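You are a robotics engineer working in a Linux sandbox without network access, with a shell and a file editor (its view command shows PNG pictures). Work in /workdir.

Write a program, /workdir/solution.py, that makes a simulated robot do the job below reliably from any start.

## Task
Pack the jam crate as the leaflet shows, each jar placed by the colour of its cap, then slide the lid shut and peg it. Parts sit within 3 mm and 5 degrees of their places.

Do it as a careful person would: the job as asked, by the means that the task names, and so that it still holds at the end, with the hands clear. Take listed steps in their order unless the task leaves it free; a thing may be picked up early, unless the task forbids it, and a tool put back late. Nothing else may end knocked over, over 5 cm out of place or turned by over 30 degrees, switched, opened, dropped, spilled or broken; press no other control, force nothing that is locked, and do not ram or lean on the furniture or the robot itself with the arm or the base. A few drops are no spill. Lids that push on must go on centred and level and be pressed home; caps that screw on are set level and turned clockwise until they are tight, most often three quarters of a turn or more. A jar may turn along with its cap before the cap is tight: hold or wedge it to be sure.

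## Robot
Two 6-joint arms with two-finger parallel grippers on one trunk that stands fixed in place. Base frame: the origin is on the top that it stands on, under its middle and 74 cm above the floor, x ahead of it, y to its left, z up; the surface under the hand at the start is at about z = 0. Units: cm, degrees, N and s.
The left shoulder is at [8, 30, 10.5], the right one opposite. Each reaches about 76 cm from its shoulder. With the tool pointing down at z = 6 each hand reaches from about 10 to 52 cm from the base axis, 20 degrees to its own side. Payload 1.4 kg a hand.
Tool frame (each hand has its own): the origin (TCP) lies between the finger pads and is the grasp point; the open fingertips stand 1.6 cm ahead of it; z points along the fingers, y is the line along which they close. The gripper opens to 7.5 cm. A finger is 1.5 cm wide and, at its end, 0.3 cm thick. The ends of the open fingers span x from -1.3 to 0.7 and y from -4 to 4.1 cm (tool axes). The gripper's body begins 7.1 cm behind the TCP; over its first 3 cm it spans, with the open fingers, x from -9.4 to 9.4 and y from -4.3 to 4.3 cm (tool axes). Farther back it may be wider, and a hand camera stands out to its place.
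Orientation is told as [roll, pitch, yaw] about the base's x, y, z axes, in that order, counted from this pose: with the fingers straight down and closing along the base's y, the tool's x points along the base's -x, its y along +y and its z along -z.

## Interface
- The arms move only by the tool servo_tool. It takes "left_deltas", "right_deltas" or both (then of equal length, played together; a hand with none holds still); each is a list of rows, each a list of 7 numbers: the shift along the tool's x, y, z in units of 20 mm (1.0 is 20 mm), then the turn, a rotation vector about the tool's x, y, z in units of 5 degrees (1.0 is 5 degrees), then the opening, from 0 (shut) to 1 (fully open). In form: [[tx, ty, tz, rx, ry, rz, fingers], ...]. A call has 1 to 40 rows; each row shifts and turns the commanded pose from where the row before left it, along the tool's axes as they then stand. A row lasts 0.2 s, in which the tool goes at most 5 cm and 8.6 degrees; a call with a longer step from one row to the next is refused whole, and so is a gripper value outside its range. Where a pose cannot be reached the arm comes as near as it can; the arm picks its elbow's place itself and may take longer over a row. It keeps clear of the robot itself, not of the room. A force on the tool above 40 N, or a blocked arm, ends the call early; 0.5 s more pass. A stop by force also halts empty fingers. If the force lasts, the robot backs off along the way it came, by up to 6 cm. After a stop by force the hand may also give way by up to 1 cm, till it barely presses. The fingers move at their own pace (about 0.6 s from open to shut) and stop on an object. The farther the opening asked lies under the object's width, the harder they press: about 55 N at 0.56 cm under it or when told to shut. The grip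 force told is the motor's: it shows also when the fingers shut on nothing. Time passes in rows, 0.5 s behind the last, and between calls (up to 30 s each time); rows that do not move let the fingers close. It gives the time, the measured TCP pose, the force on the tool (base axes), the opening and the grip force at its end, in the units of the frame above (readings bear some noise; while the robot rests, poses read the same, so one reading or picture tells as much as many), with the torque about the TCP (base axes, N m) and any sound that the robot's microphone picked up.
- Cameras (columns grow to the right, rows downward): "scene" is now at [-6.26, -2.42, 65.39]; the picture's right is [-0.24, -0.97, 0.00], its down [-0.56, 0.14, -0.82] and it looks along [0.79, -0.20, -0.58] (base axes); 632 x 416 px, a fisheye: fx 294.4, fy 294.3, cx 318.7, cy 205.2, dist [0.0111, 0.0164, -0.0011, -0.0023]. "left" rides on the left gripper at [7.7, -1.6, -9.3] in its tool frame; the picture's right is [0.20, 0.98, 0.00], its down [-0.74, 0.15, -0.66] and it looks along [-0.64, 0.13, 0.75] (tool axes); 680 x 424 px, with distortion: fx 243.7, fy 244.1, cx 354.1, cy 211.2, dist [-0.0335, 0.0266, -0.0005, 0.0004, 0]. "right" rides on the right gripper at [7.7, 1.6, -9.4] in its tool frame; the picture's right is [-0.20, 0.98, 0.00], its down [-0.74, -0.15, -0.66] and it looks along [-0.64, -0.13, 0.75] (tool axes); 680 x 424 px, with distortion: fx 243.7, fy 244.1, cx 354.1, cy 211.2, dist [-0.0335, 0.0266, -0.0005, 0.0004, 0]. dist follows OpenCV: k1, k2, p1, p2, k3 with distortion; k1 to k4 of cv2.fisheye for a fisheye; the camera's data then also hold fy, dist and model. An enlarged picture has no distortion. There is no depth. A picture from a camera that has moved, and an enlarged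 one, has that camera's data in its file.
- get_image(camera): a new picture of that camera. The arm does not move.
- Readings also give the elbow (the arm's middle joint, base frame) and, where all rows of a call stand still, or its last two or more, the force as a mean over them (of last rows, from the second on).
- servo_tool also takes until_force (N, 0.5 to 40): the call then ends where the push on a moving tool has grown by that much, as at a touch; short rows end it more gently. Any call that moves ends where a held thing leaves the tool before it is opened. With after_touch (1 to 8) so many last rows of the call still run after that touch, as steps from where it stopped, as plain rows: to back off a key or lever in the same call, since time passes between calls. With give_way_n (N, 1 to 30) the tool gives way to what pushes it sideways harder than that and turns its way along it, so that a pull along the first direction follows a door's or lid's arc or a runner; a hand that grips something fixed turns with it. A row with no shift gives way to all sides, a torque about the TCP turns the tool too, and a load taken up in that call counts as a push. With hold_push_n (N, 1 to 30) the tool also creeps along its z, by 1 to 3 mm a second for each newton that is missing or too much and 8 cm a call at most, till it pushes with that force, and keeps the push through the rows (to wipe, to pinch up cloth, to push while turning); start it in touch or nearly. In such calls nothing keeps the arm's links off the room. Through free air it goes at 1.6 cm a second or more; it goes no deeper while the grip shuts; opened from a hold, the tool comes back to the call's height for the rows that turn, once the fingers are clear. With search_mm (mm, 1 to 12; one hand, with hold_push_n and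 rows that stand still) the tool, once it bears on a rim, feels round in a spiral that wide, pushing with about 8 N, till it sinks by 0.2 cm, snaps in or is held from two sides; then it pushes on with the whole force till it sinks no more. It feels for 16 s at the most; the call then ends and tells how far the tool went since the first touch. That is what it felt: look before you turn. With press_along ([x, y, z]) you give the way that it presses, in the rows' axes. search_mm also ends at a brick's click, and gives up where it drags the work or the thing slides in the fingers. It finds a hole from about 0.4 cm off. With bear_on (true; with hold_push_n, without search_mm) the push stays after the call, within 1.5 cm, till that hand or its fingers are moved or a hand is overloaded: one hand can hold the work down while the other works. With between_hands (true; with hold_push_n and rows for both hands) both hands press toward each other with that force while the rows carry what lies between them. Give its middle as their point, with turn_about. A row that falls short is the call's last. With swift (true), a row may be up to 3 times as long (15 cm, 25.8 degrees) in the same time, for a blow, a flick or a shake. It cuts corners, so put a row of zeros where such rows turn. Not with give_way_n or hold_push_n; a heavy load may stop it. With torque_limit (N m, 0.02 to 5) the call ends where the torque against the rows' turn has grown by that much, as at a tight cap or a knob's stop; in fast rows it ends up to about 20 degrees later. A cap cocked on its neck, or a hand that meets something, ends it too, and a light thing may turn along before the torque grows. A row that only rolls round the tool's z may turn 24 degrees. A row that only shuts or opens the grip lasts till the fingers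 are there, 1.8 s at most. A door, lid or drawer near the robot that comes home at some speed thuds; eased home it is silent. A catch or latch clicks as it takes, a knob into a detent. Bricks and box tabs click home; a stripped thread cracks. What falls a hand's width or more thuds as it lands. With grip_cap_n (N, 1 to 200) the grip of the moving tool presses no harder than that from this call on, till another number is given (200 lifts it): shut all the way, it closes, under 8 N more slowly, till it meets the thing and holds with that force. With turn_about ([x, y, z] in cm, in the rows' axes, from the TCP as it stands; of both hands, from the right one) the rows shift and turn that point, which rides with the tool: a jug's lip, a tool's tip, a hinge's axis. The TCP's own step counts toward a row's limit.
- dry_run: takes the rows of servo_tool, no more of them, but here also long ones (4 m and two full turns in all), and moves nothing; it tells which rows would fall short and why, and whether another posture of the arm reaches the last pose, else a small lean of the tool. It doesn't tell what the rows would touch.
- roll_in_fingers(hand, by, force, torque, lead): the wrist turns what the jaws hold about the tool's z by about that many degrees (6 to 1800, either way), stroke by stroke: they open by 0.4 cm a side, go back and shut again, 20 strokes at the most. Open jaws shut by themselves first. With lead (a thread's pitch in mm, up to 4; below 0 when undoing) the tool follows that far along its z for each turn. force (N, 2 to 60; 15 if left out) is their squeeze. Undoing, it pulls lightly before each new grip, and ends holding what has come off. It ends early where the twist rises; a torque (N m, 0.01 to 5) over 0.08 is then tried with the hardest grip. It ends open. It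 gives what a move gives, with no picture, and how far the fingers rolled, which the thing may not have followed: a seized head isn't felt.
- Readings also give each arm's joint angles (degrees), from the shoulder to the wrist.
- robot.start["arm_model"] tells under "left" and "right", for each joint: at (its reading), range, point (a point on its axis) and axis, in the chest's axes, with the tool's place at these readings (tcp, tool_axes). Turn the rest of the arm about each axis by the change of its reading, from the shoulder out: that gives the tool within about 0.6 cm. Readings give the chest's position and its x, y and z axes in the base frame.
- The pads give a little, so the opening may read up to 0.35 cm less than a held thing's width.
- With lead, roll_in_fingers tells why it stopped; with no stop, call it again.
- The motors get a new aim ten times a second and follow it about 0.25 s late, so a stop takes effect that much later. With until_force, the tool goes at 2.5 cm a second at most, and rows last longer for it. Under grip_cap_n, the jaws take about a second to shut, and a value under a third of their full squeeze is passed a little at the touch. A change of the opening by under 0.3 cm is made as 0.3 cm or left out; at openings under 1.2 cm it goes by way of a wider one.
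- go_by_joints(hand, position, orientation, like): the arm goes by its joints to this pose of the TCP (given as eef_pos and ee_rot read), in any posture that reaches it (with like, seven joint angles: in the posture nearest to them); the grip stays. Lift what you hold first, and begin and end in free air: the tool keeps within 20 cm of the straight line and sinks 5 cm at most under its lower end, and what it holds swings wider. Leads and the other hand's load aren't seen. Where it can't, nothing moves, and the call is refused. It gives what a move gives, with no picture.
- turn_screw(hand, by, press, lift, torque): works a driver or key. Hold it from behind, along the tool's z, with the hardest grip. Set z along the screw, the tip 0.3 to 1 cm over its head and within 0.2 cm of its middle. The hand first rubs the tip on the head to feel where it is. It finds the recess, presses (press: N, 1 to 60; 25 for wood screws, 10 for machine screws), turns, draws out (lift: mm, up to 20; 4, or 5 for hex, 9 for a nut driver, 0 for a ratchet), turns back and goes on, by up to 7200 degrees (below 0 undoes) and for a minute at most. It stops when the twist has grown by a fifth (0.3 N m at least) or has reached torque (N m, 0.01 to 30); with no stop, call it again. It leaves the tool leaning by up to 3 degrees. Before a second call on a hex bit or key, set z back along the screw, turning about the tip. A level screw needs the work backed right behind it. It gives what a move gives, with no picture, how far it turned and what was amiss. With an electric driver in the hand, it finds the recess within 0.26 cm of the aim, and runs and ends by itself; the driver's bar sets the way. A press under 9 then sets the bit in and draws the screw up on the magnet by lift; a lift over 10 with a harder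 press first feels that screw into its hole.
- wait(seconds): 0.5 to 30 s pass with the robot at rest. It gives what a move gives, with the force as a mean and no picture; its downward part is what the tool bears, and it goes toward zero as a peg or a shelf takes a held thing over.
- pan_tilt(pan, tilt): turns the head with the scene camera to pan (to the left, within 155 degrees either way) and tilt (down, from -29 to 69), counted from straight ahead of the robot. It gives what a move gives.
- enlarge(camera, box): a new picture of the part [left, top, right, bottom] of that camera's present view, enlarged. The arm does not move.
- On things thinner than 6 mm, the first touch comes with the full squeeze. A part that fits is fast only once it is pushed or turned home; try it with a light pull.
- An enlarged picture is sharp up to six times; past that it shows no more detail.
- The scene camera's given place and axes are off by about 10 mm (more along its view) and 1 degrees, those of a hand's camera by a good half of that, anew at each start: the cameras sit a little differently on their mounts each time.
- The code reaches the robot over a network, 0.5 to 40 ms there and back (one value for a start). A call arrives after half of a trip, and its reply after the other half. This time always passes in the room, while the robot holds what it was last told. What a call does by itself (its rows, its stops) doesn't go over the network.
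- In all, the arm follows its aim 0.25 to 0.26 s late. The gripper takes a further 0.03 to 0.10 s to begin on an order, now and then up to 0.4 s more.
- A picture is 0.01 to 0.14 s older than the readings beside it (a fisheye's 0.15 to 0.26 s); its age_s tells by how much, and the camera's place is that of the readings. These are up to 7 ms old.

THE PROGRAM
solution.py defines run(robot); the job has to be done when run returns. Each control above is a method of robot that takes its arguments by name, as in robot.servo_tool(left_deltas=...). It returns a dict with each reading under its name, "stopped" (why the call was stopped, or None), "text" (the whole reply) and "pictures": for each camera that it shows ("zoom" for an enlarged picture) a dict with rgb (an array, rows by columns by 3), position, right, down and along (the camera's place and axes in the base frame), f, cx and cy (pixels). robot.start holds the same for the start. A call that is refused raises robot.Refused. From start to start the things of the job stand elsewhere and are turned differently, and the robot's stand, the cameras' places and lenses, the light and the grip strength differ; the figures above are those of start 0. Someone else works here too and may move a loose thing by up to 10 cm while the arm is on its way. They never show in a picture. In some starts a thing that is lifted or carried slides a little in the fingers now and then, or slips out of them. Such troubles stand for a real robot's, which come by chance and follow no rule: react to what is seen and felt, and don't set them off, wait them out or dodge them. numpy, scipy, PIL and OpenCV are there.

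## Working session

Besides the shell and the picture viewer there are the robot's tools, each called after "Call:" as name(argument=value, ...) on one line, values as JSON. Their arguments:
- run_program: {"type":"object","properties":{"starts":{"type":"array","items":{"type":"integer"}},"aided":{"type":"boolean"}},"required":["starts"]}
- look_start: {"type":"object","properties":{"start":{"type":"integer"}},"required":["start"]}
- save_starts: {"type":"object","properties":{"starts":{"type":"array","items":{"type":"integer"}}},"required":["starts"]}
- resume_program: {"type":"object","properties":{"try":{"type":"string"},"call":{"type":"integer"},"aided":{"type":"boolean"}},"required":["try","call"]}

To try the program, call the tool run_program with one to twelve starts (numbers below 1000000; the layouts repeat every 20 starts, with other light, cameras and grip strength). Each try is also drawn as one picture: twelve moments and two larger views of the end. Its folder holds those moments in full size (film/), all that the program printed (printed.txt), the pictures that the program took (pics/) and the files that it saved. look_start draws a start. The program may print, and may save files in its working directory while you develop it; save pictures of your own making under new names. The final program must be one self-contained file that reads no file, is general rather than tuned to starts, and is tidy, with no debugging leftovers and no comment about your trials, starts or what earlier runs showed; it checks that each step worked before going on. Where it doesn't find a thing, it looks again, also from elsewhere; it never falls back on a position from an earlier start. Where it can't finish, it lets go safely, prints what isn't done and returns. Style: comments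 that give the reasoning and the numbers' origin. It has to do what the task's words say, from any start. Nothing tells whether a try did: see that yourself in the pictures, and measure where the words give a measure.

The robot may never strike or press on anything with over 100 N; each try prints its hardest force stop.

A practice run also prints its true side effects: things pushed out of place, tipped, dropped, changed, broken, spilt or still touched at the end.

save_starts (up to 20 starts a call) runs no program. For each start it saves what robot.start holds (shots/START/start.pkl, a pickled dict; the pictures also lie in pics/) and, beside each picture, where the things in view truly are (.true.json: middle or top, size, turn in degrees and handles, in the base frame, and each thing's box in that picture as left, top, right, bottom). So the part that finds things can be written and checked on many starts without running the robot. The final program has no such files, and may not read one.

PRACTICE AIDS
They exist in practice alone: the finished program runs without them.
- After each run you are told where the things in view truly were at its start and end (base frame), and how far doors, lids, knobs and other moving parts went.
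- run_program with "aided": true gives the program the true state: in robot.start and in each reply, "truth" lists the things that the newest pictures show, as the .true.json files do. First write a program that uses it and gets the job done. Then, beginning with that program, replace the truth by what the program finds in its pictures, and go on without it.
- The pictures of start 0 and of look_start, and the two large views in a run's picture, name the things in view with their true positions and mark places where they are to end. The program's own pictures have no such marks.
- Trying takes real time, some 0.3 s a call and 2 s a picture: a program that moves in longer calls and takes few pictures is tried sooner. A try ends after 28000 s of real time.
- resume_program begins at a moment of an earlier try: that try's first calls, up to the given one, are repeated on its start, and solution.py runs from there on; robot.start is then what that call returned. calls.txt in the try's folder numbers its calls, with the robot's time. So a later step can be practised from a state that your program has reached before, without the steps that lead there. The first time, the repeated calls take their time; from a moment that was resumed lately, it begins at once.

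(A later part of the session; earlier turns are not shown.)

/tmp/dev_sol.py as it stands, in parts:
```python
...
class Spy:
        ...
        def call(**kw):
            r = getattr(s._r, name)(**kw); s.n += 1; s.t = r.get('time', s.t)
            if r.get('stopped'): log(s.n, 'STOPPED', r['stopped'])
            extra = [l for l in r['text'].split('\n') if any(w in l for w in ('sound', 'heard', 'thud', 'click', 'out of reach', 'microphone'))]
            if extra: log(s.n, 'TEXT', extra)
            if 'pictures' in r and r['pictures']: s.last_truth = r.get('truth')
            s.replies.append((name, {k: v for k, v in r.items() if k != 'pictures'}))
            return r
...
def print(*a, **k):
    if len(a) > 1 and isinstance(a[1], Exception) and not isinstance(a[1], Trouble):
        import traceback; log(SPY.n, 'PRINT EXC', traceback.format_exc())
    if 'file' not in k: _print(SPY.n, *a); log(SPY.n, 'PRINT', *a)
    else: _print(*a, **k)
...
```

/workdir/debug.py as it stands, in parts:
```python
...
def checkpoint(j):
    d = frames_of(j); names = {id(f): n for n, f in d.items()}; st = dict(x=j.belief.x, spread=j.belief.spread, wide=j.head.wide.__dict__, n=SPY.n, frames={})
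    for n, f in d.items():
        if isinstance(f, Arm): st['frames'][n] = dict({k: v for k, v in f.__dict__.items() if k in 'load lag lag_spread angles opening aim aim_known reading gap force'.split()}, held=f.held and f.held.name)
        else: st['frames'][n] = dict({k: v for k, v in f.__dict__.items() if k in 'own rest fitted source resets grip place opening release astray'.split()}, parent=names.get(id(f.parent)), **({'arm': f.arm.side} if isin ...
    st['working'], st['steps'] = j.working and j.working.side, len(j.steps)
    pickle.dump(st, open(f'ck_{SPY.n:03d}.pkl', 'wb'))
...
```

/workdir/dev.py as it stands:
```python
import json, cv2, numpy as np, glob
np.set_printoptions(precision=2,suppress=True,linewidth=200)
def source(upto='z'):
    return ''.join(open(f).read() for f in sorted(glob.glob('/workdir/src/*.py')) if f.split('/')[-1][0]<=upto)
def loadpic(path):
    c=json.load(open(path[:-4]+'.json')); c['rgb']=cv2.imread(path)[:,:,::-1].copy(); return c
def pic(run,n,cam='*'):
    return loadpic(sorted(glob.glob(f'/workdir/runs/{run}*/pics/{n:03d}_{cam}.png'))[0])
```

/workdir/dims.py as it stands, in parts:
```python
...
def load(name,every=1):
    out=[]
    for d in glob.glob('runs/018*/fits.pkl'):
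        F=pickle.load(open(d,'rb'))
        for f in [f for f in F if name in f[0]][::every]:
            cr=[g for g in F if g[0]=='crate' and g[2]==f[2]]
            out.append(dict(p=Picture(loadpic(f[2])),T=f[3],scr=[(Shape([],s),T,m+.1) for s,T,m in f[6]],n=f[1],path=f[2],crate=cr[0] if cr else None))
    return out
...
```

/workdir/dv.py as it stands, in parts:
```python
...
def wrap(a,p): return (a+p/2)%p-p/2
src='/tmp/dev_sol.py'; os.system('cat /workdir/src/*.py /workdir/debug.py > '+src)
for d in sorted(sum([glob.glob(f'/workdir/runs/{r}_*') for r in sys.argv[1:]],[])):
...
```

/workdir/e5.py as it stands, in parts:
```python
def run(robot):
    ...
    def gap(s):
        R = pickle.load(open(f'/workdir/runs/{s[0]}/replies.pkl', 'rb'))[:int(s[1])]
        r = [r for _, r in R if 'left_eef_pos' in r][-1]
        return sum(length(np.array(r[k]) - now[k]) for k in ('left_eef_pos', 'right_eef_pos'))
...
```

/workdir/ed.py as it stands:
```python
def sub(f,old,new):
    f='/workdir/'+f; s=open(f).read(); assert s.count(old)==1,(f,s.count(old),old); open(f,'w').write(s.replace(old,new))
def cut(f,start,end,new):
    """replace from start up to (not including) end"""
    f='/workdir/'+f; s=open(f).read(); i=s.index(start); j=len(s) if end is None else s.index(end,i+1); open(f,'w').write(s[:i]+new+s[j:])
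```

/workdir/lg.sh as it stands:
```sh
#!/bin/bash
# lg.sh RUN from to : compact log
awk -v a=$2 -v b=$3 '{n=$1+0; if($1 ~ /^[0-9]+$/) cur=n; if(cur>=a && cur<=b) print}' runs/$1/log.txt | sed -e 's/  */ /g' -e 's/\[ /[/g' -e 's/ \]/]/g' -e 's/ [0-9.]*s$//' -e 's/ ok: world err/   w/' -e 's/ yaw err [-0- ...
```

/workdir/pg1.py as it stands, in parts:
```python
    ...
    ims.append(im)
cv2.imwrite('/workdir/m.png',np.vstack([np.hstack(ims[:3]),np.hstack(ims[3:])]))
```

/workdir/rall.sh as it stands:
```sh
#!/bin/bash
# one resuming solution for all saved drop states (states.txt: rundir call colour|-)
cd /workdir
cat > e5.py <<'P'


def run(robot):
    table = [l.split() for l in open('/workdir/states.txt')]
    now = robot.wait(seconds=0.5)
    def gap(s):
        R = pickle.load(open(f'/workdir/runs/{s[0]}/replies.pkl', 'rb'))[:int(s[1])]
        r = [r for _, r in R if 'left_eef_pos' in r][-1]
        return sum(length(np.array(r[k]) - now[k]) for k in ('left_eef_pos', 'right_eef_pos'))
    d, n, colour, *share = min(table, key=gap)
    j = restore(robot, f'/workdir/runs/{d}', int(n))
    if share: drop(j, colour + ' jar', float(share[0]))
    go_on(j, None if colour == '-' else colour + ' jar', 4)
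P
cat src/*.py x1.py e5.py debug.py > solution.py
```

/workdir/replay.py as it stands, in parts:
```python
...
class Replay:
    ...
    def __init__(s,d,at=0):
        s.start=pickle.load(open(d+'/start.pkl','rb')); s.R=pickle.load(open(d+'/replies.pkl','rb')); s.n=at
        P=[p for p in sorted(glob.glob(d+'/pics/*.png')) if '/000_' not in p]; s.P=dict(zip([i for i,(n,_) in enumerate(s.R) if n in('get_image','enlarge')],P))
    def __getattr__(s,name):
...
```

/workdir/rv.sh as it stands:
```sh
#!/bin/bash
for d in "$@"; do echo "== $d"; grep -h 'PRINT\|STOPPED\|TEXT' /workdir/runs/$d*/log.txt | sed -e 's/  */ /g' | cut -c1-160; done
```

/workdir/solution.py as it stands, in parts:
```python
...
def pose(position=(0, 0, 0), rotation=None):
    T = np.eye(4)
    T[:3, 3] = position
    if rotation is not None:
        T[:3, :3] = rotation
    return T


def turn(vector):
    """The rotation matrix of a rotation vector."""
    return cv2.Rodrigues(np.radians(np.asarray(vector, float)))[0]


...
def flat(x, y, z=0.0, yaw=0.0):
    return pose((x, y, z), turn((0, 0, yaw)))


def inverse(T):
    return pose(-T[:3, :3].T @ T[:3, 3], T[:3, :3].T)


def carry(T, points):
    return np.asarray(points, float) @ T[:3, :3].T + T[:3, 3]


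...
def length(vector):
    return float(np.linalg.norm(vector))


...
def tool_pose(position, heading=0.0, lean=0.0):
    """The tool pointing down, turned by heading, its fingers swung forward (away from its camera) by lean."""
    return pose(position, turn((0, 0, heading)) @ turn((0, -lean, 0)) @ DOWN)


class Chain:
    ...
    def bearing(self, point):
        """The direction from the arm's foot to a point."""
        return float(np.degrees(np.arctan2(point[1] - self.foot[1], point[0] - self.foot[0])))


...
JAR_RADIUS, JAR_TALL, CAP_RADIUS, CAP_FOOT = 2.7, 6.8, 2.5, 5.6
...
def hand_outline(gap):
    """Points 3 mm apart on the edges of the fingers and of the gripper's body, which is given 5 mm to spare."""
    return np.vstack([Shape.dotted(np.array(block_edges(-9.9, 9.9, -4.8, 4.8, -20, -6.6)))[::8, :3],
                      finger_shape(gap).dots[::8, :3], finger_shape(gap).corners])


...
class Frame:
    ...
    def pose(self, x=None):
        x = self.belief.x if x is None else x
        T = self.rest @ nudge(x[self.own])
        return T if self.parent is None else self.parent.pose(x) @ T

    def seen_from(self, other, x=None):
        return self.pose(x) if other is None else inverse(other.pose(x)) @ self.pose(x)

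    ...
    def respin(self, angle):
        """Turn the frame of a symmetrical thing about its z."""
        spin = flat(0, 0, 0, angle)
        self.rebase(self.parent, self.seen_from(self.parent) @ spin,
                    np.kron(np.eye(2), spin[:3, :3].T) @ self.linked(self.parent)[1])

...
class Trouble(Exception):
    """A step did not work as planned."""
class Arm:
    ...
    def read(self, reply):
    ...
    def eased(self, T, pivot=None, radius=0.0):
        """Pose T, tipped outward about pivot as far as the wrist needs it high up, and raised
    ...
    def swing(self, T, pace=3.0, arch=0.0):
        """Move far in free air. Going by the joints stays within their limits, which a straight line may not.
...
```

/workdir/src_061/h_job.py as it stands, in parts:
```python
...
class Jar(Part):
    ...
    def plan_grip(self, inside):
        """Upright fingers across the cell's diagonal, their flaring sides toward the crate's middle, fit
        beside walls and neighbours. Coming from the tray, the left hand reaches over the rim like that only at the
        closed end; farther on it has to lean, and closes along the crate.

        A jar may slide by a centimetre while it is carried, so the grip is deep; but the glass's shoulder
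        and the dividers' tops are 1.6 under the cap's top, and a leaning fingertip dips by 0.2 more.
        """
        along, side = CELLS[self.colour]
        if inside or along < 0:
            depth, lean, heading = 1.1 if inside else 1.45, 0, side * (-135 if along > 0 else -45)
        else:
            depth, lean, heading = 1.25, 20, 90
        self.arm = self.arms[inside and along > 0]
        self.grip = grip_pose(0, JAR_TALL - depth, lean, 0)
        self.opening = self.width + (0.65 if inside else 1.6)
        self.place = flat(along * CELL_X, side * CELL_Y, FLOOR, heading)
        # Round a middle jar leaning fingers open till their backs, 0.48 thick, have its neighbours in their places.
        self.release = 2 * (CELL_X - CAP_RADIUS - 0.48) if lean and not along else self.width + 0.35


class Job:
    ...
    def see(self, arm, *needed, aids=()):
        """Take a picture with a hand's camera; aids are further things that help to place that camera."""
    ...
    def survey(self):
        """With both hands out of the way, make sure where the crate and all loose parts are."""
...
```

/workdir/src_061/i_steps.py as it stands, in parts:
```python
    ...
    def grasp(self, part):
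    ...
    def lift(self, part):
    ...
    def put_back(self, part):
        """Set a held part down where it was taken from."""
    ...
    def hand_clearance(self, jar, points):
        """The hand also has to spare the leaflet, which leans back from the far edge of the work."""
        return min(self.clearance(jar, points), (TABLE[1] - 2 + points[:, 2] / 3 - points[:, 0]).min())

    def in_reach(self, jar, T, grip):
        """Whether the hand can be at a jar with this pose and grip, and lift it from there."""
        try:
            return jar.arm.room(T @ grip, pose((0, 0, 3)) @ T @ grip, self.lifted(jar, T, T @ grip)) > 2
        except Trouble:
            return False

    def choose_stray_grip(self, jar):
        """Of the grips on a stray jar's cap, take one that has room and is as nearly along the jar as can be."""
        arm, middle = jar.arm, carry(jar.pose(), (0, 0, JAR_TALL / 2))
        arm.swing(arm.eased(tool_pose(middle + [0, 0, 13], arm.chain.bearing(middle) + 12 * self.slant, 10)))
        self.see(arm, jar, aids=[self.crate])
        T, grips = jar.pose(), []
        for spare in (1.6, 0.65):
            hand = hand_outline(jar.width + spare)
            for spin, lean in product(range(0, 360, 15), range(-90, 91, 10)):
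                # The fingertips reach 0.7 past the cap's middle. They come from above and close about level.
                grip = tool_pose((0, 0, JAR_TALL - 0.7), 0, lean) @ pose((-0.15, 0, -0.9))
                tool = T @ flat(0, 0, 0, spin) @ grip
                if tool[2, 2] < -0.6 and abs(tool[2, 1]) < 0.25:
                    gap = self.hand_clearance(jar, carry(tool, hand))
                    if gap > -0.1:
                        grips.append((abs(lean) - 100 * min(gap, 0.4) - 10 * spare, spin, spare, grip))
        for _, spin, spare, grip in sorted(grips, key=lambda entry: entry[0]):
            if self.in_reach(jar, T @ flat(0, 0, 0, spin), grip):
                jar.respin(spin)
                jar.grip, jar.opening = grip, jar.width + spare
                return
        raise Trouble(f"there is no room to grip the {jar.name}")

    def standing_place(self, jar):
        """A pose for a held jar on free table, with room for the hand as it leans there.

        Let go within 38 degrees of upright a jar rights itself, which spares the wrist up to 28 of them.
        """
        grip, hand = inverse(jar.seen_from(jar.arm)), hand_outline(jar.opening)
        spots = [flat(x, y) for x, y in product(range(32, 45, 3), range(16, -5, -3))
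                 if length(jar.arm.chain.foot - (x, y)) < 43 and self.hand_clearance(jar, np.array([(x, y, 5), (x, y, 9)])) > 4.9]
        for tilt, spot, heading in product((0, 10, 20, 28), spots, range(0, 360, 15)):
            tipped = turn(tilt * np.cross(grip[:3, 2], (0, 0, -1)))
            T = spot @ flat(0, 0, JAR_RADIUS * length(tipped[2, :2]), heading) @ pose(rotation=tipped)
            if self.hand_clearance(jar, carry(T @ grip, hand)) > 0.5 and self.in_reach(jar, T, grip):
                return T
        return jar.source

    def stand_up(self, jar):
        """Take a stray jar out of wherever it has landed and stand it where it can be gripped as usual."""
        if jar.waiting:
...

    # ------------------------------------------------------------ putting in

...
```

Call:
resume_program(try="026_start10", call=275, aided=true)

```text
start 10: the program ran to its end; ended at 663 s after 140 calls; force stops 0; side effects: none; picture: runs/066_start10/film.png
truly, at the start (base frame, cm): jam crate middle [33.5, 3.5, 4.5], turned -90.0 degrees; long divider middle [43.9, -23.7, 3.0], turned -92.0 degrees; short divider middle [38.6, -16.7, 3.0], turned -92.0 degrees; short divider middle [38.1, -30.3, 3.0], turned -92.0 degrees; strawberry jam jar middle [33.0, 21.6, 3.8], turned -125.0 degrees; quince jam jar middle [41.8, 30.4, 3.8], turned -111.0 degrees; plum jam jar middle [24.2, 21.6, 3.8], turned -97.0 degrees; gooseberry jam jar middle [41.8, 21.6, 3.8], turned -83.0 degrees; apricot jam jar middle [24.2, 30.4, 3.8], turned -69.0 degrees; blueberry jam jar middle [33.0, 30.4, 3.8], turned -55.0 degrees; sliding lid middle [28.0, -20.9, 3.0], turned -92.0 degrees; lid peg middle [26.9, -33.9, 2.3], turned -92.0 degrees; green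 tray middle [33.0, 26.0, 0.8], turned -90.0 degrees; green tray middle [33.4, -23.3, 1.1], turned -92.0 degrees; yellow t-shirt middle [43.7, 53.6, 3.4], its own corners (two of the hem, then the upper outer ends) [[43.7, 46.7, 0.2], [43.7, 52.4, 0.1], [53.0, 56.5, 0.1], [35.5, 47.7, 0.5]], the middle of its top edge [44.2, 62.7, 0.2], 21% lying open; jam crate leaflet middle [59.6, 6.6, 13.3], turned -91.0 degrees
truly, at the end (base frame, cm): jam crate middle [24.3, 3.4, 4.5], turned -90.0 degrees; long divider middle [24.3, 3.4, 3.2], turned -90.0 degrees; short divider middle [24.2, 6.6, 3.2], turned -180.0 degrees; short divider middle [24.2, 0.4, 3.2], turned -179.0 degrees; strawberry jam jar middle [27.3, 9.6, 4.0], turned 60.0 degrees; quince jam jar middle [27.3, 3.6, 4.0], turned -111.0 degrees; plum jam jar middle [27.3, -2.5, 4.0], turned -97.0 degrees; gooseberry jam jar middle [21.2, 9.4, 4.0], turned 66.0 degrees; apricot jam jar middle [24.2, 30.4, 3.8], turned -69.0 degrees; blueberry jam jar middle [33.0, 30.4, 3.8], turned -55.0 degrees; sliding lid middle [27.9, -20.9, 3.0], turned -92.0 degrees; lid peg middle [26.9, -33.9, 2.3], turned -92.0 degrees; green tray middle [33.4, -23.3, 1.1], turned -92.0 degrees; green tray middle [33.0, 26.0, 0.8], turned -90.0 degrees; jam crate leaflet middle [59.6, 6.6, 13.3], turned -91.0 degrees
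```

```bash
cd /workdir && ./rv.sh 062 063 064 065 066
```

```text
== 062
499 PRINT done
== 063
534 PRINT state True False [[-0.98 -0.02 0.19]
539 PRINT Trouble Trouble('there is no room to grip the orange jar')
544 PRINT state True False [[-0.98 -0.02 0.18]
549 PRINT Trouble Trouble('there is no room to grip the orange jar')
554 PRINT state True False [[-0.98 -0.02 0.18]
559 PRINT Trouble Trouble('there is no room to grip the orange jar')
564 PRINT state True False [[-0.98 -0.02 0.18]
569 PRINT Trouble Trouble('there is no room to grip the orange jar')
== 064
199 PRINT state True False [[ 0.14 0.99 0.05]
204 PRINT Trouble Trouble('there is no room to grip the red jar')
214 PRINT state True False [[ 0.14 0.99 0.05]
219 PRINT Trouble Trouble('there is no room to grip the red jar')
229 PRINT state True False [[ 0.14 0.99 0.05]
234 PRINT Trouble Trouble('there is no room to grip the red jar')
244 PRINT state True False [[ 0.14 0.99 0.05]
249 PRINT Trouble Trouble('there is no room to grip the red jar')
== 065
232 PRINT state True False [[-0.07 1. 0.06]
237 PRINT Trouble Trouble('there is no room to grip the purple jar')
246 PRINT state True False [[-0.07 1. 0.06]
251 PRINT Trouble Trouble('there is no room to grip the purple jar')
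260 PRINT state True False [[-0.07 1. 0.06]
265 PRINT Trouble Trouble('there is no room to grip the purple jar')
274 PRINT state True False [[-0.07 1. 0.06]
279 PRINT Trouble Trouble('there is no room to grip the purple jar')
== 066
301 PRINT state True False [[ 0.07 1. 0.02]
306 PRINT grip: jar [43.95 24.57 2.88] [0.07 1. 0.02] lean -60 open 6.6 tool z [ 0.18 -0.49 -0.85] clear 0.82
320 PRINT Trouble Lost('the green jar does not come free')
344 PRINT state True False [[ 0.04 1. 0.02]
349 PRINT grip: jar [43.94 24.6 2.84] [0.04 1. 0.02] lean -80 open 6.6 tool z [-0.01 -0.15 -0.99] clear 1.38
360 PRINT stand at [38. 4. 0.91] tilt 20 heading 75 in hand [ 0.87 -0.01 6.14] lean -80
414 PRINT done
```

```bash
cd /workdir; cat > /tmp/p.py <<'P'
import sys; sys.path.insert(0,'/workdir')
from ed import *
cut('src/i_steps.py','    def choose_stray_grip(self, jar):','    # ------------------------------------------------------------ putting in','''    def choose_stray_grip(self, jar):
        """Take a grip on a stray jar that has room: by the cap if possible, and as nearly from its top as can be."""
        arm, middle = jar.arm, carry(jar.pose(), (0, 0, JAR_TALL / 2))
        arm.swing(arm.eased(tool_pose(middle + [0, 0, 13], arm.chain.bearing(middle) + 12 * self.slant, 10)))
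        self.see(arm, jar, aids=[self.crate])
        T = jar.pose()
        for height, radius in (JAR_TALL - 0.7, CAP_RADIUS), (3.0, JAR_RADIUS), (1.2, JAR_RADIUS):
            grips = []
            for spare in (1.6, 0.65):
                hand = hand_outline(2 * radius + spare)
                for spin, lean in product(range(0, 360, 15), range(-110, 111, 10)):
                    # The fingertips reach 0.7 past the jar's axis. They come from above and close about level.
                    grip = tool_pose((0, 0, height), 0, lean) @ pose((-0.15, 0, -0.9))
                    tool = T @ flat(0, 0, 0, spin) @ grip
                    if tool[2, 2] < -0.6 and abs(tool[2, 1]) < 0.25 and (abs(lean) <= 90 or radius == JAR_RADIUS):
                        gap = self.hand_clearance(jar, carry(tool, hand))
                        if gap > 0:
                            grips.append((abs(lean) - 100 * min(gap, 0.4) - 10 * spare, spin, spare, grip))
            for _, spin, spare, grip in sorted(grips, key=lambda entry: entry[0]):
                if self.in_reach(jar, T @ flat(0, 0, 0, spin), grip):
                    jar.respin(spin)
                    jar.grip, jar.width, jar.opening = grip, 2 * radius, 2 * radius + spare
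                    return
        raise Trouble(f"there is no room to grip the {jar.name}")

    def resting_place(self, jar):
        """A pose for a held jar on free table, with room for the hand as it leans there; upright if possible.

        Let go within 38 degrees of upright a jar rights itself, which spares the wrist up to 28 of them.
        """
        grip, hand = inverse(jar.seen_from(jar.arm)), hand_outline(jar.opening)
        spots = [flat(x, y) for x, y in product(range(32, 45, 3), range(16, -5, -3))
                 if length(jar.arm.chain.foot - (x, y)) < 43
                 and self.hand_clearance(jar, np.array([(x, y, 5), (x, y, 9)])) > 4.9]
        hinge = np.cross(grip[:3, 2], (0, 0, -1)) + 1e-9
        for tilt, spot, heading in product((0, 10, 20, 28, 90), spots, range(0, 360, 15)):
            tipped = turn(tilt * hinge / length(hinge))
            foot = -tipped[:, 2] * [1, 1, 0] * (JAR_TALL / 2 if tilt == 90 else 0)
            T = spot @ flat(0, 0, JAR_RADIUS * length(tipped[2, :2]), heading) @ pose(foot, tipped)
            if self.hand_clearance(jar, carry(T @ grip, hand)) > 0.5 and self.in_reach(jar, T, grip):
                return T
        return jar.source

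    def stand_up(self, jar):
        """Take a stray jar out of wherever it has landed and stand it where it can be gripped as usual.

        One that can only be had by its glass may have to be laid down there first.
        """
        for _ in range(2):
            if jar.waiting:
                self.grasp(jar)
                self.lift(jar)
            jar.source = self.resting_place(jar)
            self.put_back(jar)
            self.survey()
            if not jar.astray:
                return
        raise Trouble(f"the {jar.name} does not stand up")

''')
sub('src/h_job.py','''        self.opening = self.width + (0.65 if inside else 1.6)
''','''        self.width = 2 * CAP_RADIUS
        self.opening = self.width + (0.65 if inside else 1.6)
''')
s=open('/workdir/debug.py').read().replace('standing_place','resting_place').replace('opening release astray','opening release astray width'); open('/workdir/debug.py','w').write(s)
P
python3 /tmp/p.py; ./rall.sh;  python3 -c "import ast;ast.parse(open('solution.py').read())"
```

```text
(no output)
```

Call:
resume_program(try="026_start0", call=510, aided=true)

```text
start 0: the program ran to its end; ended at 1372 s after 321 calls; force stops 0; side effects: none; picture: runs/067_start0/film.png
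truly, at the start (base frame, cm): jam crate middle [37.3, 1.9, 4.5], turned -94.0 degrees; long divider middle [44.0, -25.0, 3.0], turned -90.0 degrees; short divider middle [38.5, -18.2, 3.0], turned -90.0 degrees; short divider middle [38.5, -31.8, 3.0], turned -90.0 degrees; strawberry jam jar middle [31.2, 21.9, 3.8], turned -123.0 degrees; quince jam jar middle [39.7, 31.0, 3.8], turned -109.0 degrees; plum jam jar middle [22.4, 21.7, 3.8], turned -95.0 degrees; gooseberry jam jar middle [40.0, 22.2, 3.8], turned -81.0 degrees; apricot jam jar middle [22.1, 30.5, 3.8], turned -67.0 degrees; blueberry jam jar middle [30.9, 30.7, 3.8], turned -53.0 degrees; sliding lid middle [28.0, -22.8, 3.0], turned -90.0 degrees; lid peg middle [27.5, -35.8, 2.3], turned -90.0 degrees; green tray middle [33.5, -25.0, 1.1], turned -90.0 degrees; green tray middle [31.1, 26.3, 0.8], turned -88.0 degrees; yellow t-shirt middle [43.7, 53.6, 3.4], its own corners (two of the hem, then the upper outer ends) [[43.7, 46.7, 0.2], [43.7, 52.4, 0.1], [53.0, 56.5, 0.1], [35.5, 47.7, 0.5]], the middle of its top edge [44.2, 62.7, 0.2], 21% lying open; jam crate leaflet middle [59.2, 8.4, 13.3], turned -88.0 degrees
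truly, at the end (base frame, cm): jam crate middle [23.0, 3.0, 4.5], turned -90.0 degrees; long divider middle [23.0, 3.1, 3.2], turned -90.0 degrees; short divider middle [23.0, 6.2, 3.2], turned -177.0 degrees; short divider middle [23.0, 0.1, 3.2], turned -2.0 degrees; strawberry jam jar middle [26.0, 9.3, 4.0], turned 41.0 degrees; quince jam jar middle [26.0, 3.1, 4.0], turned -109.0 degrees; plum jam jar middle [26.0, -2.9, 4.0], turned -96.0 degrees; gooseberry jam jar middle [20.0, 9.2, 4.0], turned -10.0 degrees; apricot jam jar middle [36.0, 9.5, 2.7], turned -90.0 degrees; blueberry jam jar middle [19.9, -2.7, 4.0], turned -44.0 degrees; sliding lid middle [28.0, -22.8, 3.0], turned -90.0 degrees; lid peg middle [27.5, -35.8, 2.3], turned -90.0 degrees; green tray middle [33.5, -25.0, 1.1], turned -90.0 degrees
```

Call:
resume_program(try="026_start6", call=168, aided=true)

```text
start 6: the program ran to its end; ended at 498 s after 107 calls; force stops 0; side effects: none; picture: runs/068_start6/film.png
truly, at the start (base frame, cm): jam crate middle [34.6, 0.9, 4.5], turned 166.0 degrees; long divider middle [44.0, -25.0, 3.0], turned -90.0 degrees; short divider middle [38.5, -18.2, 3.0], turned -90.0 degrees; short divider middle [38.5, -31.8, 3.0], turned -90.0 degrees; strawberry jam jar middle [33.0, 21.6, 3.8], turned -125.0 degrees; quince jam jar middle [41.8, 30.4, 3.8], turned -111.0 degrees; plum jam jar middle [24.2, 21.6, 3.8], turned -97.0 degrees; gooseberry jam jar middle [41.8, 21.6, 3.8], turned -83.0 degrees; apricot jam jar middle [24.2, 30.4, 3.8], turned -69.0 degrees; blueberry jam jar middle [33.0, 30.4, 3.8], turned -55.0 degrees; sliding lid middle [28.0, -22.8, 3.0], turned -90.0 degrees; lid peg middle [27.5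, -35.8, 2.3], turned -90.0 degrees; green tray middle [33.0, 26.0, 0.8], turned -90.0 degrees; green tray middle [33.5, -25.0, 1.1], turned -90.0 degrees; yellow t-shirt middle [43.7, 53.6, 3.4], its own corners (two of the hem, then the upper outer ends) [[43.7, 46.7, 0.2], [43.7, 52.4, 0.1], [53.0, 56.5, 0.1], [35.5, 47.7, 0.5]], the middle of its top edge [44.2, 62.7, 0.2], 21% lying open; jam crate leaflet middle [59.6, 7.8, 13.3], turned -88.0 degrees
truly, at the end (base frame, cm): jam crate middle [23.5, 3.8, 4.5], turned -90.0 degrees; long divider middle [23.5, 3.9, 3.2], turned -90.0 degrees; short divider middle [23.5, 6.9, 3.2], turned 180.0 degrees; short divider middle [23.5, 0.9, 3.2], turned 0.0 degrees; strawberry jam jar middle [36.9, 21.0, 3.1], turned -3.0 degrees; quince jam jar middle [41.8, 30.4, 3.8], turned -111.0 degrees; plum jam jar middle [22.6, 22.5, 3.8], turned -89.0 degrees; gooseberry jam jar middle [42.3, 21.6, 3.8], turned -85.0 degrees; apricot jam jar middle [24.2, 30.4, 3.8], turned -69.0 degrees; blueberry jam jar middle [33.0, 30.4, 3.8], turned -55.0 degrees; sliding lid middle [28.0, -22.8, 3.0], turned -90.0 degrees; lid peg middle [27.5, -35.8, 2.3], turned -90.0 degrees; green tray middle [33.0, 26.0, 0.8], turned -90.0 degrees; green tray middle [33.5, -25.0, 1.1], turned -90.0 degrees; jam crate leaflet middle [59.6, 7.8, 13.3], turned -88.0 degrees; yellow t-shirt middle [43.7, 53.6, 3.4], its own corners (two of the hem, then the upper outer ends) [[43.7, 46.7, 0.2], [43.7, 52.4, 0.1], [53.0, 56.5, 0.1], [35.5, 47.7, 0.5]], the middle of its top edge [44.2, 62.7, 0.2], 21% lying open
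```

Call:
resume_program(try="026_start7", call=204, aided=true)

```text
start 7: the program ran to its end; ended at 477 s after 94 calls; force stops 0; side effects: none; picture: runs/069_start7/film.png
truly, at the start (base frame, cm): jam crate middle [37.4, 3.0, 4.5], turned -89.0 degrees; long divider middle [43.8, -25.8, 3.0], turned -90.0 degrees; short divider middle [38.3, -19.1, 3.0], turned -90.0 degrees; short divider middle [38.4, -32.7, 3.0], turned -90.0 degrees; strawberry jam jar middle [33.0, 21.6, 3.8], turned -125.0 degrees; quince jam jar middle [41.8, 30.4, 3.8], turned -111.0 degrees; plum jam jar middle [24.2, 21.6, 3.8], turned -97.0 degrees; gooseberry jam jar middle [41.8, 21.6, 3.8], turned -83.0 degrees; apricot jam jar middle [24.2, 30.4, 3.8], turned -69.0 degrees; blueberry jam jar middle [33.0, 30.4, 3.8], turned -55.0 degrees; sliding lid middle [27.8, -23.7, 3.0], turned -90.0 degrees; lid peg middle [27.4, -36.8, 2.3], turned -90.0 degrees; green tray middle [33.0, 26.0, 0.8], turned -90.0 degrees; green tray middle [33.3, -25.9, 1.1], turned -90.0 degrees; yellow t-shirt middle [43.7, 53.6, 3.4], its own corners (two of the hem, then the upper outer ends) [[43.7, 46.7, 0.2], [43.7, 52.4, 0.1], [53.0, 56.5, 0.1], [35.5, 47.7, 0.5]], the middle of its top edge [44.2, 62.7, 0.2], 21% lying open; jam crate leaflet middle [59.1, 5.0, 13.3], turned -90.0 degrees
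truly, at the end (base frame, cm): jam crate middle [24.2, 2.8, 4.5], turned -89.0 degrees; long divider middle [24.2, 2.7, 3.2], turned -89.0 degrees; short divider middle [24.1, 5.8, 3.2], turned -179.0 degrees; short divider middle [24.2, -0.4, 3.2], turned 1.0 degrees; strawberry jam jar middle [27.1, 8.8, 4.0], turned 101.0 degrees; quince jam jar middle [41.8, 30.4, 3.8], turned -111.0 degrees; plum jam jar middle [29.0, 25.1, 3.1], turned 1.0 degrees; gooseberry jam jar middle [41.8, 21.6, 3.8], turned -83.0 degrees; apricot jam jar middle [24.2, 30.5, 3.8], turned -68.0 degrees; blueberry jam jar middle [33.2, 30.6, 3.8], turned -56.0 degrees; sliding lid middle [27.8, -23.7, 3.0], turned -90.0 degrees; lid peg middle [27.4, -36.8, 2.3], turned -90.0 degrees; green tray middle [33.0, 26.0, 0.8], turned -90.0 degrees; green tray middle [33.3, -25.9, 1.1], turned -90.0 degrees; yellow t-shirt middle [43.7, 53.6, 3.4], its own corners (two of the hem, then the upper outer ends) [[43.7, 46.7, 0.2], [43.7, 52.4, 0.1], [53.0, 56.5, 0.1], [35.5, 47.7, 0.5]], the middle of its top edge [44.2, 62.7, 0.2], 21% lying open; jam crate leaflet middle [59.1, 5.0, 13.3], turned -90.0 degrees
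```

```bash
cd /workdir && ./rv.sh 067 068 069
```

```text
== 067
574 PRINT state True False [[-0.98 -0.02 0.17]
579 PRINT grip: jar [19.69 30.72 3.64] [-0.98 -0.02 0.18] lean -90 open 7.0 tool z [-0.17 -0.26 -0.95] clear 0.38
590 PRINT stand at [38.4 10. 2.7] tilt 90 heading -90 in hand [0.88 0.02 2.87] lean -90
682 TEXT ['left hand out of reach, approached as far as the arm can: row 17 (row 17: the arm would meet the other arm; short by 0.7 cm and 1.0 degrees)']
682 PRINT Trouble Trouble('the left arm stopped: out of reach')
726 PRINT state True False [[ -0. 1. -0.06]
731 PRINT Trouble Lost('the orange jar is not where it should be')
775 PRINT state True False [[ -0. 1. 0.09]
780 PRINT Trouble Lost('the orange jar is not where it should be')
823 PRINT state True False [[ 0.12 0.97 -0.19]
828 PRINT grip: jar [ 14.75 -20.4 8.86] [ 0.12 0.97 -0.22] lean -70 open 6.6 tool z [-0.06 -0.54 -0.84] clear 0.31
830 PRINT Trouble Lost('the orange jar is not where it should be')
== 068
199 PRINT state True False [[ 0.14 0.99 0.05]
204 PRINT grip: jar [36.09 20.95 2.68] [0.14 0.99 0.05] lean -90 open 6.050000000000001 tool z [ 0. 0.05 -1. ] clear 0.25
209 PRINT Trouble Lost('something keeps the fingers from the red jar')
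239 PRINT state True False [[ 0.02 1. 0.05]
244 PRINT Trouble Lost('the red jar is not where it should be')
254 PRINT state True False [[ 0.02 1. 0.05]
259 PRINT Trouble Trouble('there is no room to grip the red jar')
269 PRINT state True False [[ 0.02 1. 0.05]
274 PRINT Trouble Trouble('there is no room to grip the red jar')
== 069
232 PRINT state True False [[-0.07 1. 0.06]
237 PRINT grip: jar [29.14 25.48 3.06] [-0.07 1. 0.06] lean -70 open 7.0 tool z [ 0.1 -0.28 -0.96] clear 0.78
239 PRINT Trouble Lost('the purple jar is not where it should be')
248 PRINT state True False [[-0.07 1. 0.06]
253 PRINT grip: jar [28.94 25.48 3.07] [-0.07 1. 0.06] lean -70 open 7.0 tool z [ 0.1 -0.28 -0.96] clear 0.77
257 PRINT Trouble Lost('the purple jar is not where it should be')
268 PRINT state True False [[-0.07 1. 0.06]
273 PRINT grip: jar [28.72 25.46 3.23] [-0.07 1. 0.06] lean -70 open 7.0 tool z [ 0.1 -0.28 -0.95] clear 0.89
277 PRINT Trouble Lost('the purple jar is not where it should be')
288 PRINT state True False [[-0.06 1. 0.05]
293 PRINT grip: jar [28.65 25.47 3.19] [-0.06 1. 0.05] lean -70 open 7.0 tool z [ 0.1 -0.28 -0.95] clear 0.84
297 PRINT Trouble Lost('the purple jar is not where it should be')
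```

```bash
cd /workdir && ./lg.sh 069_start7 236 297 | grep 'fit purple\|PRINT T' | cut -c1-120; ./lg.sh 067_start0 594 684 | grep 'fit orange\|cap or\|peer\|PRINT' | awk '/cap or/{printf " cap %s", $NF; next} /fit orange/{printf "\n%s s%s n%s o%s", $1,$6,$8,$10; next} {printf "\n%s", $0}' | tr '\n' ';' | cut -c1-2600; grep -n 'get_image\|enlarge' runs/067_start0/calls.txt | head -3; ls runs/067_start0/pics | grep png | tr '\n' ' ' | cut -c1-300
```

```text
 237 fit purple jar share 0.92 n 88 odd 4.1 shift [-0.83 0.44 -0.06 0.3 0.1 0.]
 239 fit purple jar share 0.87 n 120 odd 54.1 shift [0.15 -0.07 -0.19 -1.16 -1.98 0.02]
239 PRINT Trouble Lost('the purple jar is not where it should be')
 244 fit purple jar share 0.81 n 210 odd 4.1 shift [-0.43 0.28 0.09 -0.06 -0.01 -0.02]
 253 fit purple jar share 0.78 n 107 odd 1.4 shift [0.16 -0.07 0.04 -0.17 -0.04 0.01]
 255 fit purple jar share 0.85 n 62 odd 8.9 shift [0.34 -0.11 -0.01 -0.38 -0.35 0.04]
 257 fit purple jar share 0.87 n 160 odd 67.4 shift [-0.01 -0.04 0.04 -0.95 -1.95 -0.11]
257 PRINT Trouble Lost('the purple jar is not where it should be')
 264 fit purple jar share 0.78 n 210 odd 13.6 shift [-0.47 0.29 0.11 0.01 -0.09 -0.02]
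 273 fit purple jar share 0.82 n 86 odd 1.9 shift [-0.01 0.05 0.08 -0.16 -0.18 0.03]
 275 fit purple jar share 0.79 n 113 odd 16.1 shift [0.07 0.02 0.06 -0.68 -0.37 0.03]
 277 fit purple jar share 0.87 n 160 odd 57.0 shift [-0.03 -0.07 -0.07 -0.8 -1.6 -0.06]
277 PRINT Trouble Lost('the purple jar is not where it should be')
 284 fit purple jar share 0.79 n 211 odd 8.9 shift [-0.36 0.21 0.1 0.03 0.02 -0.01]
 293 fit purple jar share 0.91 n 83 odd 2.0 shift [0.04 -0.01 0.13 -0.11 -0.08 0.01]
 295 fit purple jar share 0.80 n 120 odd 23.0 shift [0.01 -0.01 -0.03 -0.46 -0.84 -0.]
 297 fit purple jar share 0.87 n 165 odd 54.9 shift [-0.03 -0.13 -0.21 -0.88 -1.36 0.01]
297 PRINT Trouble Lost('the purple jar is not where it should be')
;601 s0.31 n141 o0.4 cap 1.0;601 s0.31 n141 o0.4;603 s0.27 n324 o22.5 cap 1.0;604 s0.22 n286 o2.7;605 s0.24 n307 o4.9 cap 0.95;606 s0.57 n207 o3.5;607 s0.59 n149 o2.0;608 s0.57 n213 o1.8;609 s0.71 n199 o6.6;610 s0.63 n210 o15.9 cap 0.15;611 s1.00 n14 o0.9;612 s0.57 n212 o3.5 cap 0.26;613 s0.58 n237 o2.7 cap 1.0;614 s0.87 n33 o2.0;615 s0.56 n216 o4.6;616 s0.60 n261 o11.5 cap 1.0;617 s0.82 n64 o0.9;618 s0.59 n267 o0.0; 618 t=878 > peer right 10;621 s0.00 n0 o2.5 cap 0.1;622 s0.56 n17 o3.3;623 s0.00 n0 o1.3;624 s0.00 n0 o0.0;625 s0.90 n24 o3.8 cap 1.0;626 s0.90 n24 o3.1 cap 1.0;627 s0.60 n57 o3.5 cap 1.0;628 s0.53 n55 o2.2 cap 1.0;629 s0.58 n52 o4.7 cap 1.0;630 s0.62 n55 o7.1 cap 1.0;631 s0.54 n54 o6.5 cap 1.0;632 s0.65 n83 o13.3 cap 0.0;633 s0.75 n38 o4.1 cap 1.0;634 s0.69 n31 o6.6 cap 1.0;635 s0.51 n43 o4.8 cap 1.0;636 s0.74 n38 o5.6 cap 1.0;637 s0.88 n25 o0.0; 638 t=958 > peer left -10;641 s0.42 n60 o2.6 cap 1.0;641 s0.42 n60 o2.6;642 s0.44 n182 o3.8;643 s0.39 n205 o2.8 cap 1.0;644 s0.43 n179 o13.9;645 s0.66 n123 o48.0 cap 0.87;646 s0.67 n102 o0.8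 cap 1.0;647 s0.60 n119 o44.0 cap 0.27;648 s0.54 n138 o42.9 cap 0.43;649 s0.55 n137 o43.7 cap 0.43;650 s0.67 n99 o5.3 cap 1.0;651 s0.38 n45 o8.4 cap 1.0;652 s0.63 n101 o27.8 cap 1.0;653 s0.64 n108 o15.7 cap 1.0;654 s0.50 n57 o15.9 cap 0.95;655 s0.58 n134 o36.6 cap 0.5;656 s0.54 n69 o4.1 cap 1.0;657 s0.68 n99 o0.6; 658 t=995 > peer right 65;661 s0.52 n80 o2.2 cap 1.0;661 s0.52 n80 o2.2;662 s0.63 n50 o0.3 cap 1.0;663 s0.39 n117 o1.1;664 s0.31 n190 o6.7 cap 1.0;665 s0.65 n65 o3.0 cap 1.0;666 s0.82 n82 o4.7 cap 0.97;667 s0.69 n54 o7.5 cap 1.0;668 s0.73 n50 o12.0;669 s0.80 n37 o5.7 cap 0.06;670 s0.51 n132 o0.1 cap 0.99;671 s0.79 n27 o0.4 cap 1.0;672 s0.48 n88 o2.5 cap 1.0;673 s0.52 n103 o6.6 cap 0.95;674 s0.65 n90 o5.9 cap 1.0;675 s0.66 n84 o4.8 cap 1.0;676 s0.57 n86 o2.0 cap 1.0;677 s0.82 n78 o0.0;682 PRINT Trouble Trouble('the left arm stopped: out of reach')
3:3 2.4 s get_image
8:8 9.9 s enlarge
9:9 14.8 s enlarge
563_zoom.png 564_zoom.png 565_zoom.png 566_zoom.png 567_zoom.png 568_zoom.png 569_zoom.png 570_zoom.png 571_zoom.png 573_zoom.png 574_zoom.png 575_zoom.png 576_zoom.png 577_zoom.png 578_zoom.png 579_zoom.png 580_zoom.png 581_zoom.png 582_zoom.png 583_zoom.png 584_zoom.png 586_right.png 587_zoom.png 
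```

```bash
cd /workdir && cat > pm.py <<'P'
"""pm.py RUNDIR H cols call.. : montage of the program's pictures by call number (works for resumed runs)"""
import sys,glob,pickle,cv2,numpy as np,re,os
d='/workdir/runs/'+sys.argv[1]; H=int(sys.argv[2]); cols=int(sys.argv[3])
R=pickle.load(open(d+'/replies.pkl','rb')); P=[p for p in sorted(glob.glob(d+'/pics/*.png')) if '/000_' not in p]
idx=[i+1 for i,(n,_) in enumerate(R) if n in('get_image','enlarge')]
cks=sorted(int(os.path.basename(c)[3:-4]) for c in glob.glob(d+'/ck_*.pkl')); off=cks[0]-1 if R[0][0]=='wait' else 0
M=dict(zip([i+off for i in idx][::-1],P[::-1]))
ims=[]
for n in sys.argv[4:]:
    im=cv2.imread(M[int(n)]); im=cv2.resize(im,(int(im.shape[1]*H/im.shape[0]),H),interpolation=cv2.INTER_AREA); cv2.putText(im,n,(4,16),0,.55,(255,255,255),2); ims.append(im)
W=max(i.shape[1] for i in ims); ims=[np.pad(i,((0,0),(0,W-i.shape[1]),(0,0))) for i in ims]
while len(ims)%cols: ims.append(ims[0]*0)
cv2.imwrite('/workdir/m.png',np.vstack([np.hstack(ims[k:k+cols]) for k in range(0,len(ims),cols)]))
P
python3 pm.py 067_start0 420 3 601 602 639
```

```text
Traceback (most recent call last):
  File "/workdir/pm.py", line 10, in <module>
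    im=cv2.imread(M[int(n)]); im=cv2.resize(im,(int(im.shape[1]*H/im.shape[0]),H),interpolation=cv2.INTER_AREA); cv2.putText(im,n,(4,16),0,.55,(255,255,255),2); ims.append(im)
                  ~^^^^^^^^
KeyError: 639
```

View /workdir/m.png

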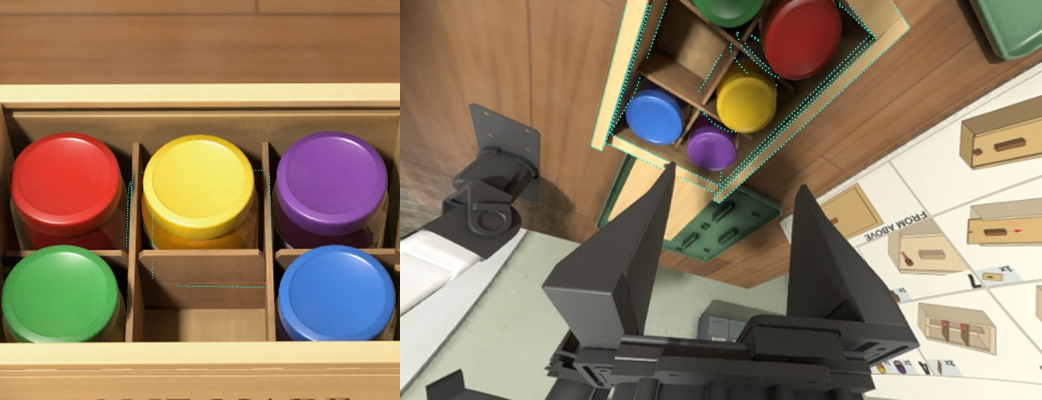

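```bash
cd /workdir && python3 pm.py 067_start0 420 3 602 640
```

```text
(no output)
```

View /workdir/m.png

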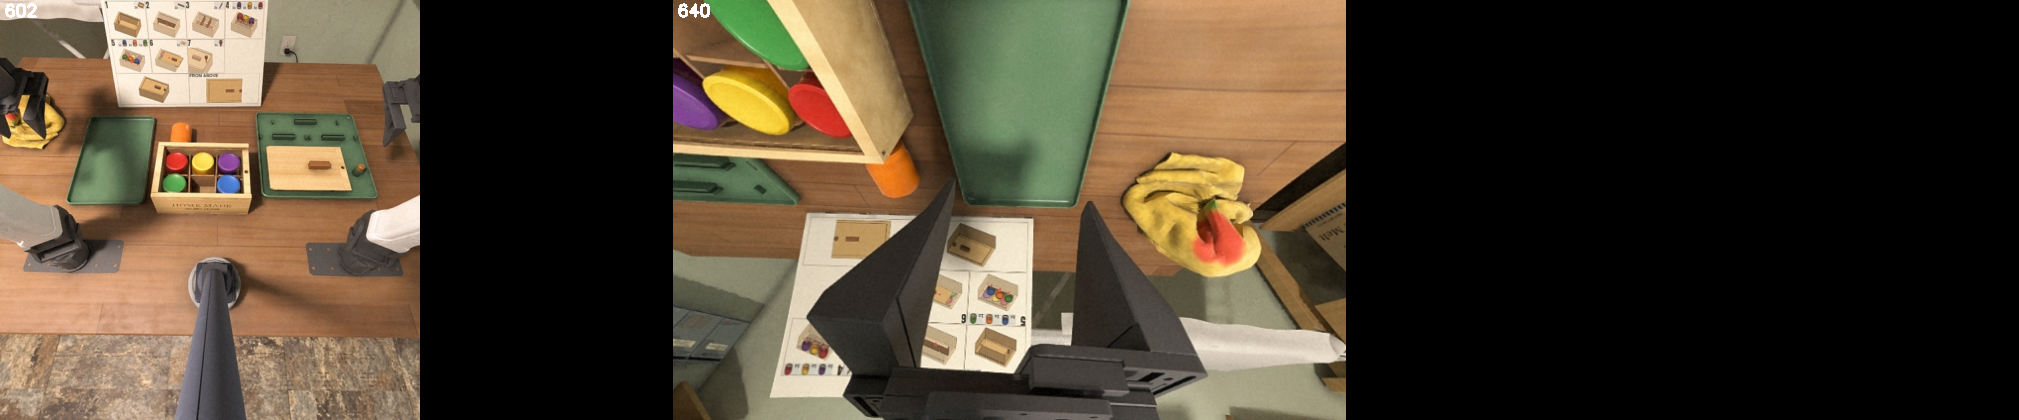

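```bash
cd /workdir && cat hue.py | head -40; cat hue2.py | head -20
```

```text
"""cap colours in recorded pictures, by the truth"""
from replay import *
from dev import source
import cv2,re,collections
G={}; exec(source('g'),G)
JAM=dict(red='strawberry',yellow='quince',purple='plum',green='gooseberry',orange='apricot',blue='blueberry')
from multiprocessing import Pool
def grab(d):
    d=os.path.abspath(d); L=open(d+'/log.txt').read(); out=[]; w=f'/tmp/rp{os.getpid()}'; os.makedirs(w,exist_ok=True); os.chdir(w)
    src=open(d+'/solution.py').read().replace("cv2.imwrite(f'ov_","0 and cv2.imwrite(f'ov_")
    if '# ---- forced' in src: src=src[:src.index('# ---- forced')]
    G={}; exec(src,G); 
    def hook(self,jar,camera,picture):
        if jar in self.jars:
            pts=np.vstack([G['CAP_DISC']]); px=picture.pixels(G['carry'](jar.seen_from(camera),pts)); out.append((d[-11:],jar.colour,'head' if camera is self.head.camera else 'hand',picture.sample(px[None],picture.rgb.astype(np.float32))[0]))
        return True
    G['Job'].cap_fits=hook
    for pat,stmt in[(f'fit_part {c} jar',f'j.grasp(j.jars[{i}])') for i,c in enumerate(G['CELLS']) if c in('red','orange','yellow')]+[('inspect \n.*\n.*\n.*cap','j.inspect(j.jars)')]:
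        m=re.search(rf'(\d+) t=\d+ > {pat}',L) or re.search(r'(\d+) t=\d+ > inspect \n(.*\n){1,6}.*cap',L)
        if not m: continue
        n=int(m.group(1)); r=Replay(d,n); S=G['Spy'](r); G['SPY']=S; G['JOB'].clear(); j=G['restore'](S,d,n); k=len(out)
        go=G['Arm'].go
        if 'grasp' in stmt:
            def stop(*a,**kw):
                if len(out)>k: raise EOFError
                return go(*a,**kw)
            G['Arm'].go=stop
        try: exec(stmt,G,dict(j=j))
        except (EOFError,AssertionError,G['Trouble']): pass
        G['Arm'].go=go
    return out
if __name__=='__main__':
    with Pool(2) as P: O=sum(P.map(grab,sorted(glob.glob('/workdir/runs/02[245]_*'))),[])
    pickle.dump(O,open('/workdir/hue.pkl','wb'))
import pickle,cv2,numpy as np,collections
np.set_printoptions(precision=0,suppress=True,linewidth=200)
O=pickle.load(open('hue.pkl','rb')); C=collections.defaultdict(list)
for d,c,cam,rgb in O:
    h=cv2.cvtColor(rgb[None]/255,cv2.COLOR_RGB2HSV)[0]; C[c,cam].append((np.median((h[:,0]+30)%360-30),100*np.median(h[:,1]),100*(rgb.max(1)>250).mean(),*np.median(rgb,0)))
for k in sorted(C):
    A=np.array(C[k]); A=A[np.argsort(A[:,0])]; print(k,len(A),'hue',np.percentile(A[:,0],[0,10,50,90,100]),'sat',np.percentile(A[:,1],[0,10,50]),'clip',np.percentile(A[:,2],[50,90,100]),'| lo',A[0,2:],'hi',A[-1,2:])
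```

```bash
cd /workdir && python3 hue2.py | cut -c1-110; cat > /tmp/w.py <<'P'
import cv2,glob,numpy as np
for d in sorted(glob.glob('/workdir/runs/037*')):
    P=sorted(glob.glob(d+'/pics/*zoom.png')); im=cv2.imread(P[0]).astype(np.float32)/255; h=cv2.cvtColor(im,cv2.COLOR_BGR2HSV)[100:420,120:520].reshape(-1,3)
    w=h[(h[:,0]>10)&(h[:,0]<45)&(h[:,1]>.25)]; print(d[-3:],np.percentile(w[:,1],[50,90,97]).round(2),np.percentile(w[:,0],[10,50,90]).round(),end=' | ')
P
python3 /tmp/w.py
```

```text
('blue', 'head') 35 hue [214. 215. 216. 217. 217.] sat [61. 63. 66.] clip [ 0.  0. 13.] | lo [  0.  68. 119. 1
('green', 'head') 35 hue [109. 112. 116. 123. 124.] sat [50. 51. 53.] clip [0. 0. 3.] | lo [  0.  93. 171.  77
('orange', 'hand') 35 hue [26. 27. 28. 30. 39.] sat [70. 76. 85.] clip [ 5. 90. 97.] | lo [ 15. 240. 122.  30.
('orange', 'head') 35 hue [27. 28. 30. 33. 35.] sat [56. 61. 75.] clip [ 59. 100. 100.] | lo [  3. 246. 135.  
('purple', 'head') 35 hue [274. 276. 284. 293. 296.] sat [49. 50. 52.] clip [0. 0. 0.] | lo [  0. 118.  69. 15
('red', 'hand') 35 hue [4. 4. 4. 5. 6.] sat [75. 78. 81.] clip [0. 0. 5.] | lo [  0. 198.  51.  41.] hi [  0. 
('red', 'head') 35 hue [4. 4. 5. 5. 6.] sat [78. 79. 81.] clip [ 0. 20. 90.] | lo [  0. 179.  48.  39.] hi [  
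('yellow', 'hand') 35 hue [45. 46. 50. 56. 60.] sat [55. 64. 78.] clip [ 38. 100. 100.] | lo [  5. 244. 191.  
('yellow', 'head') 35 hue [45. 48. 51. 57. 60.] sat [48. 56. 72.] clip [ 38. 100. 100.] | lo [  3. 243. 196.  
100 [0.48 0.54 0.6 ] [30. 32. 40.] | 101 [0.52 0.58 0.67] [27. 29. 35.] | 102 [0.49 0.55 0.62] [26. 28. 36.] | 103 [0.46 0.52 0.59] [27. 29. 37.] | 104 [0.53 0.58 0.65] [28. 29. 37.] | 105 [0.47 0.53 0.64] [29. 31. 39.] | 106 [0.5  0.56 0.66] [27. 28. 36.] | 107 [0.51 0.57 0.67] [27. 29. 37.] | 108 [0.51 0.57 0.67] [27. 29. 37.] | 109 [0.54 0.6  0.65] [28. 30. 37.] | 110 [0.53 0.59 0.71] [28. 29. 37.] | 111 [0.52 0.58 0.69] [29. 31. 39.] | 
```

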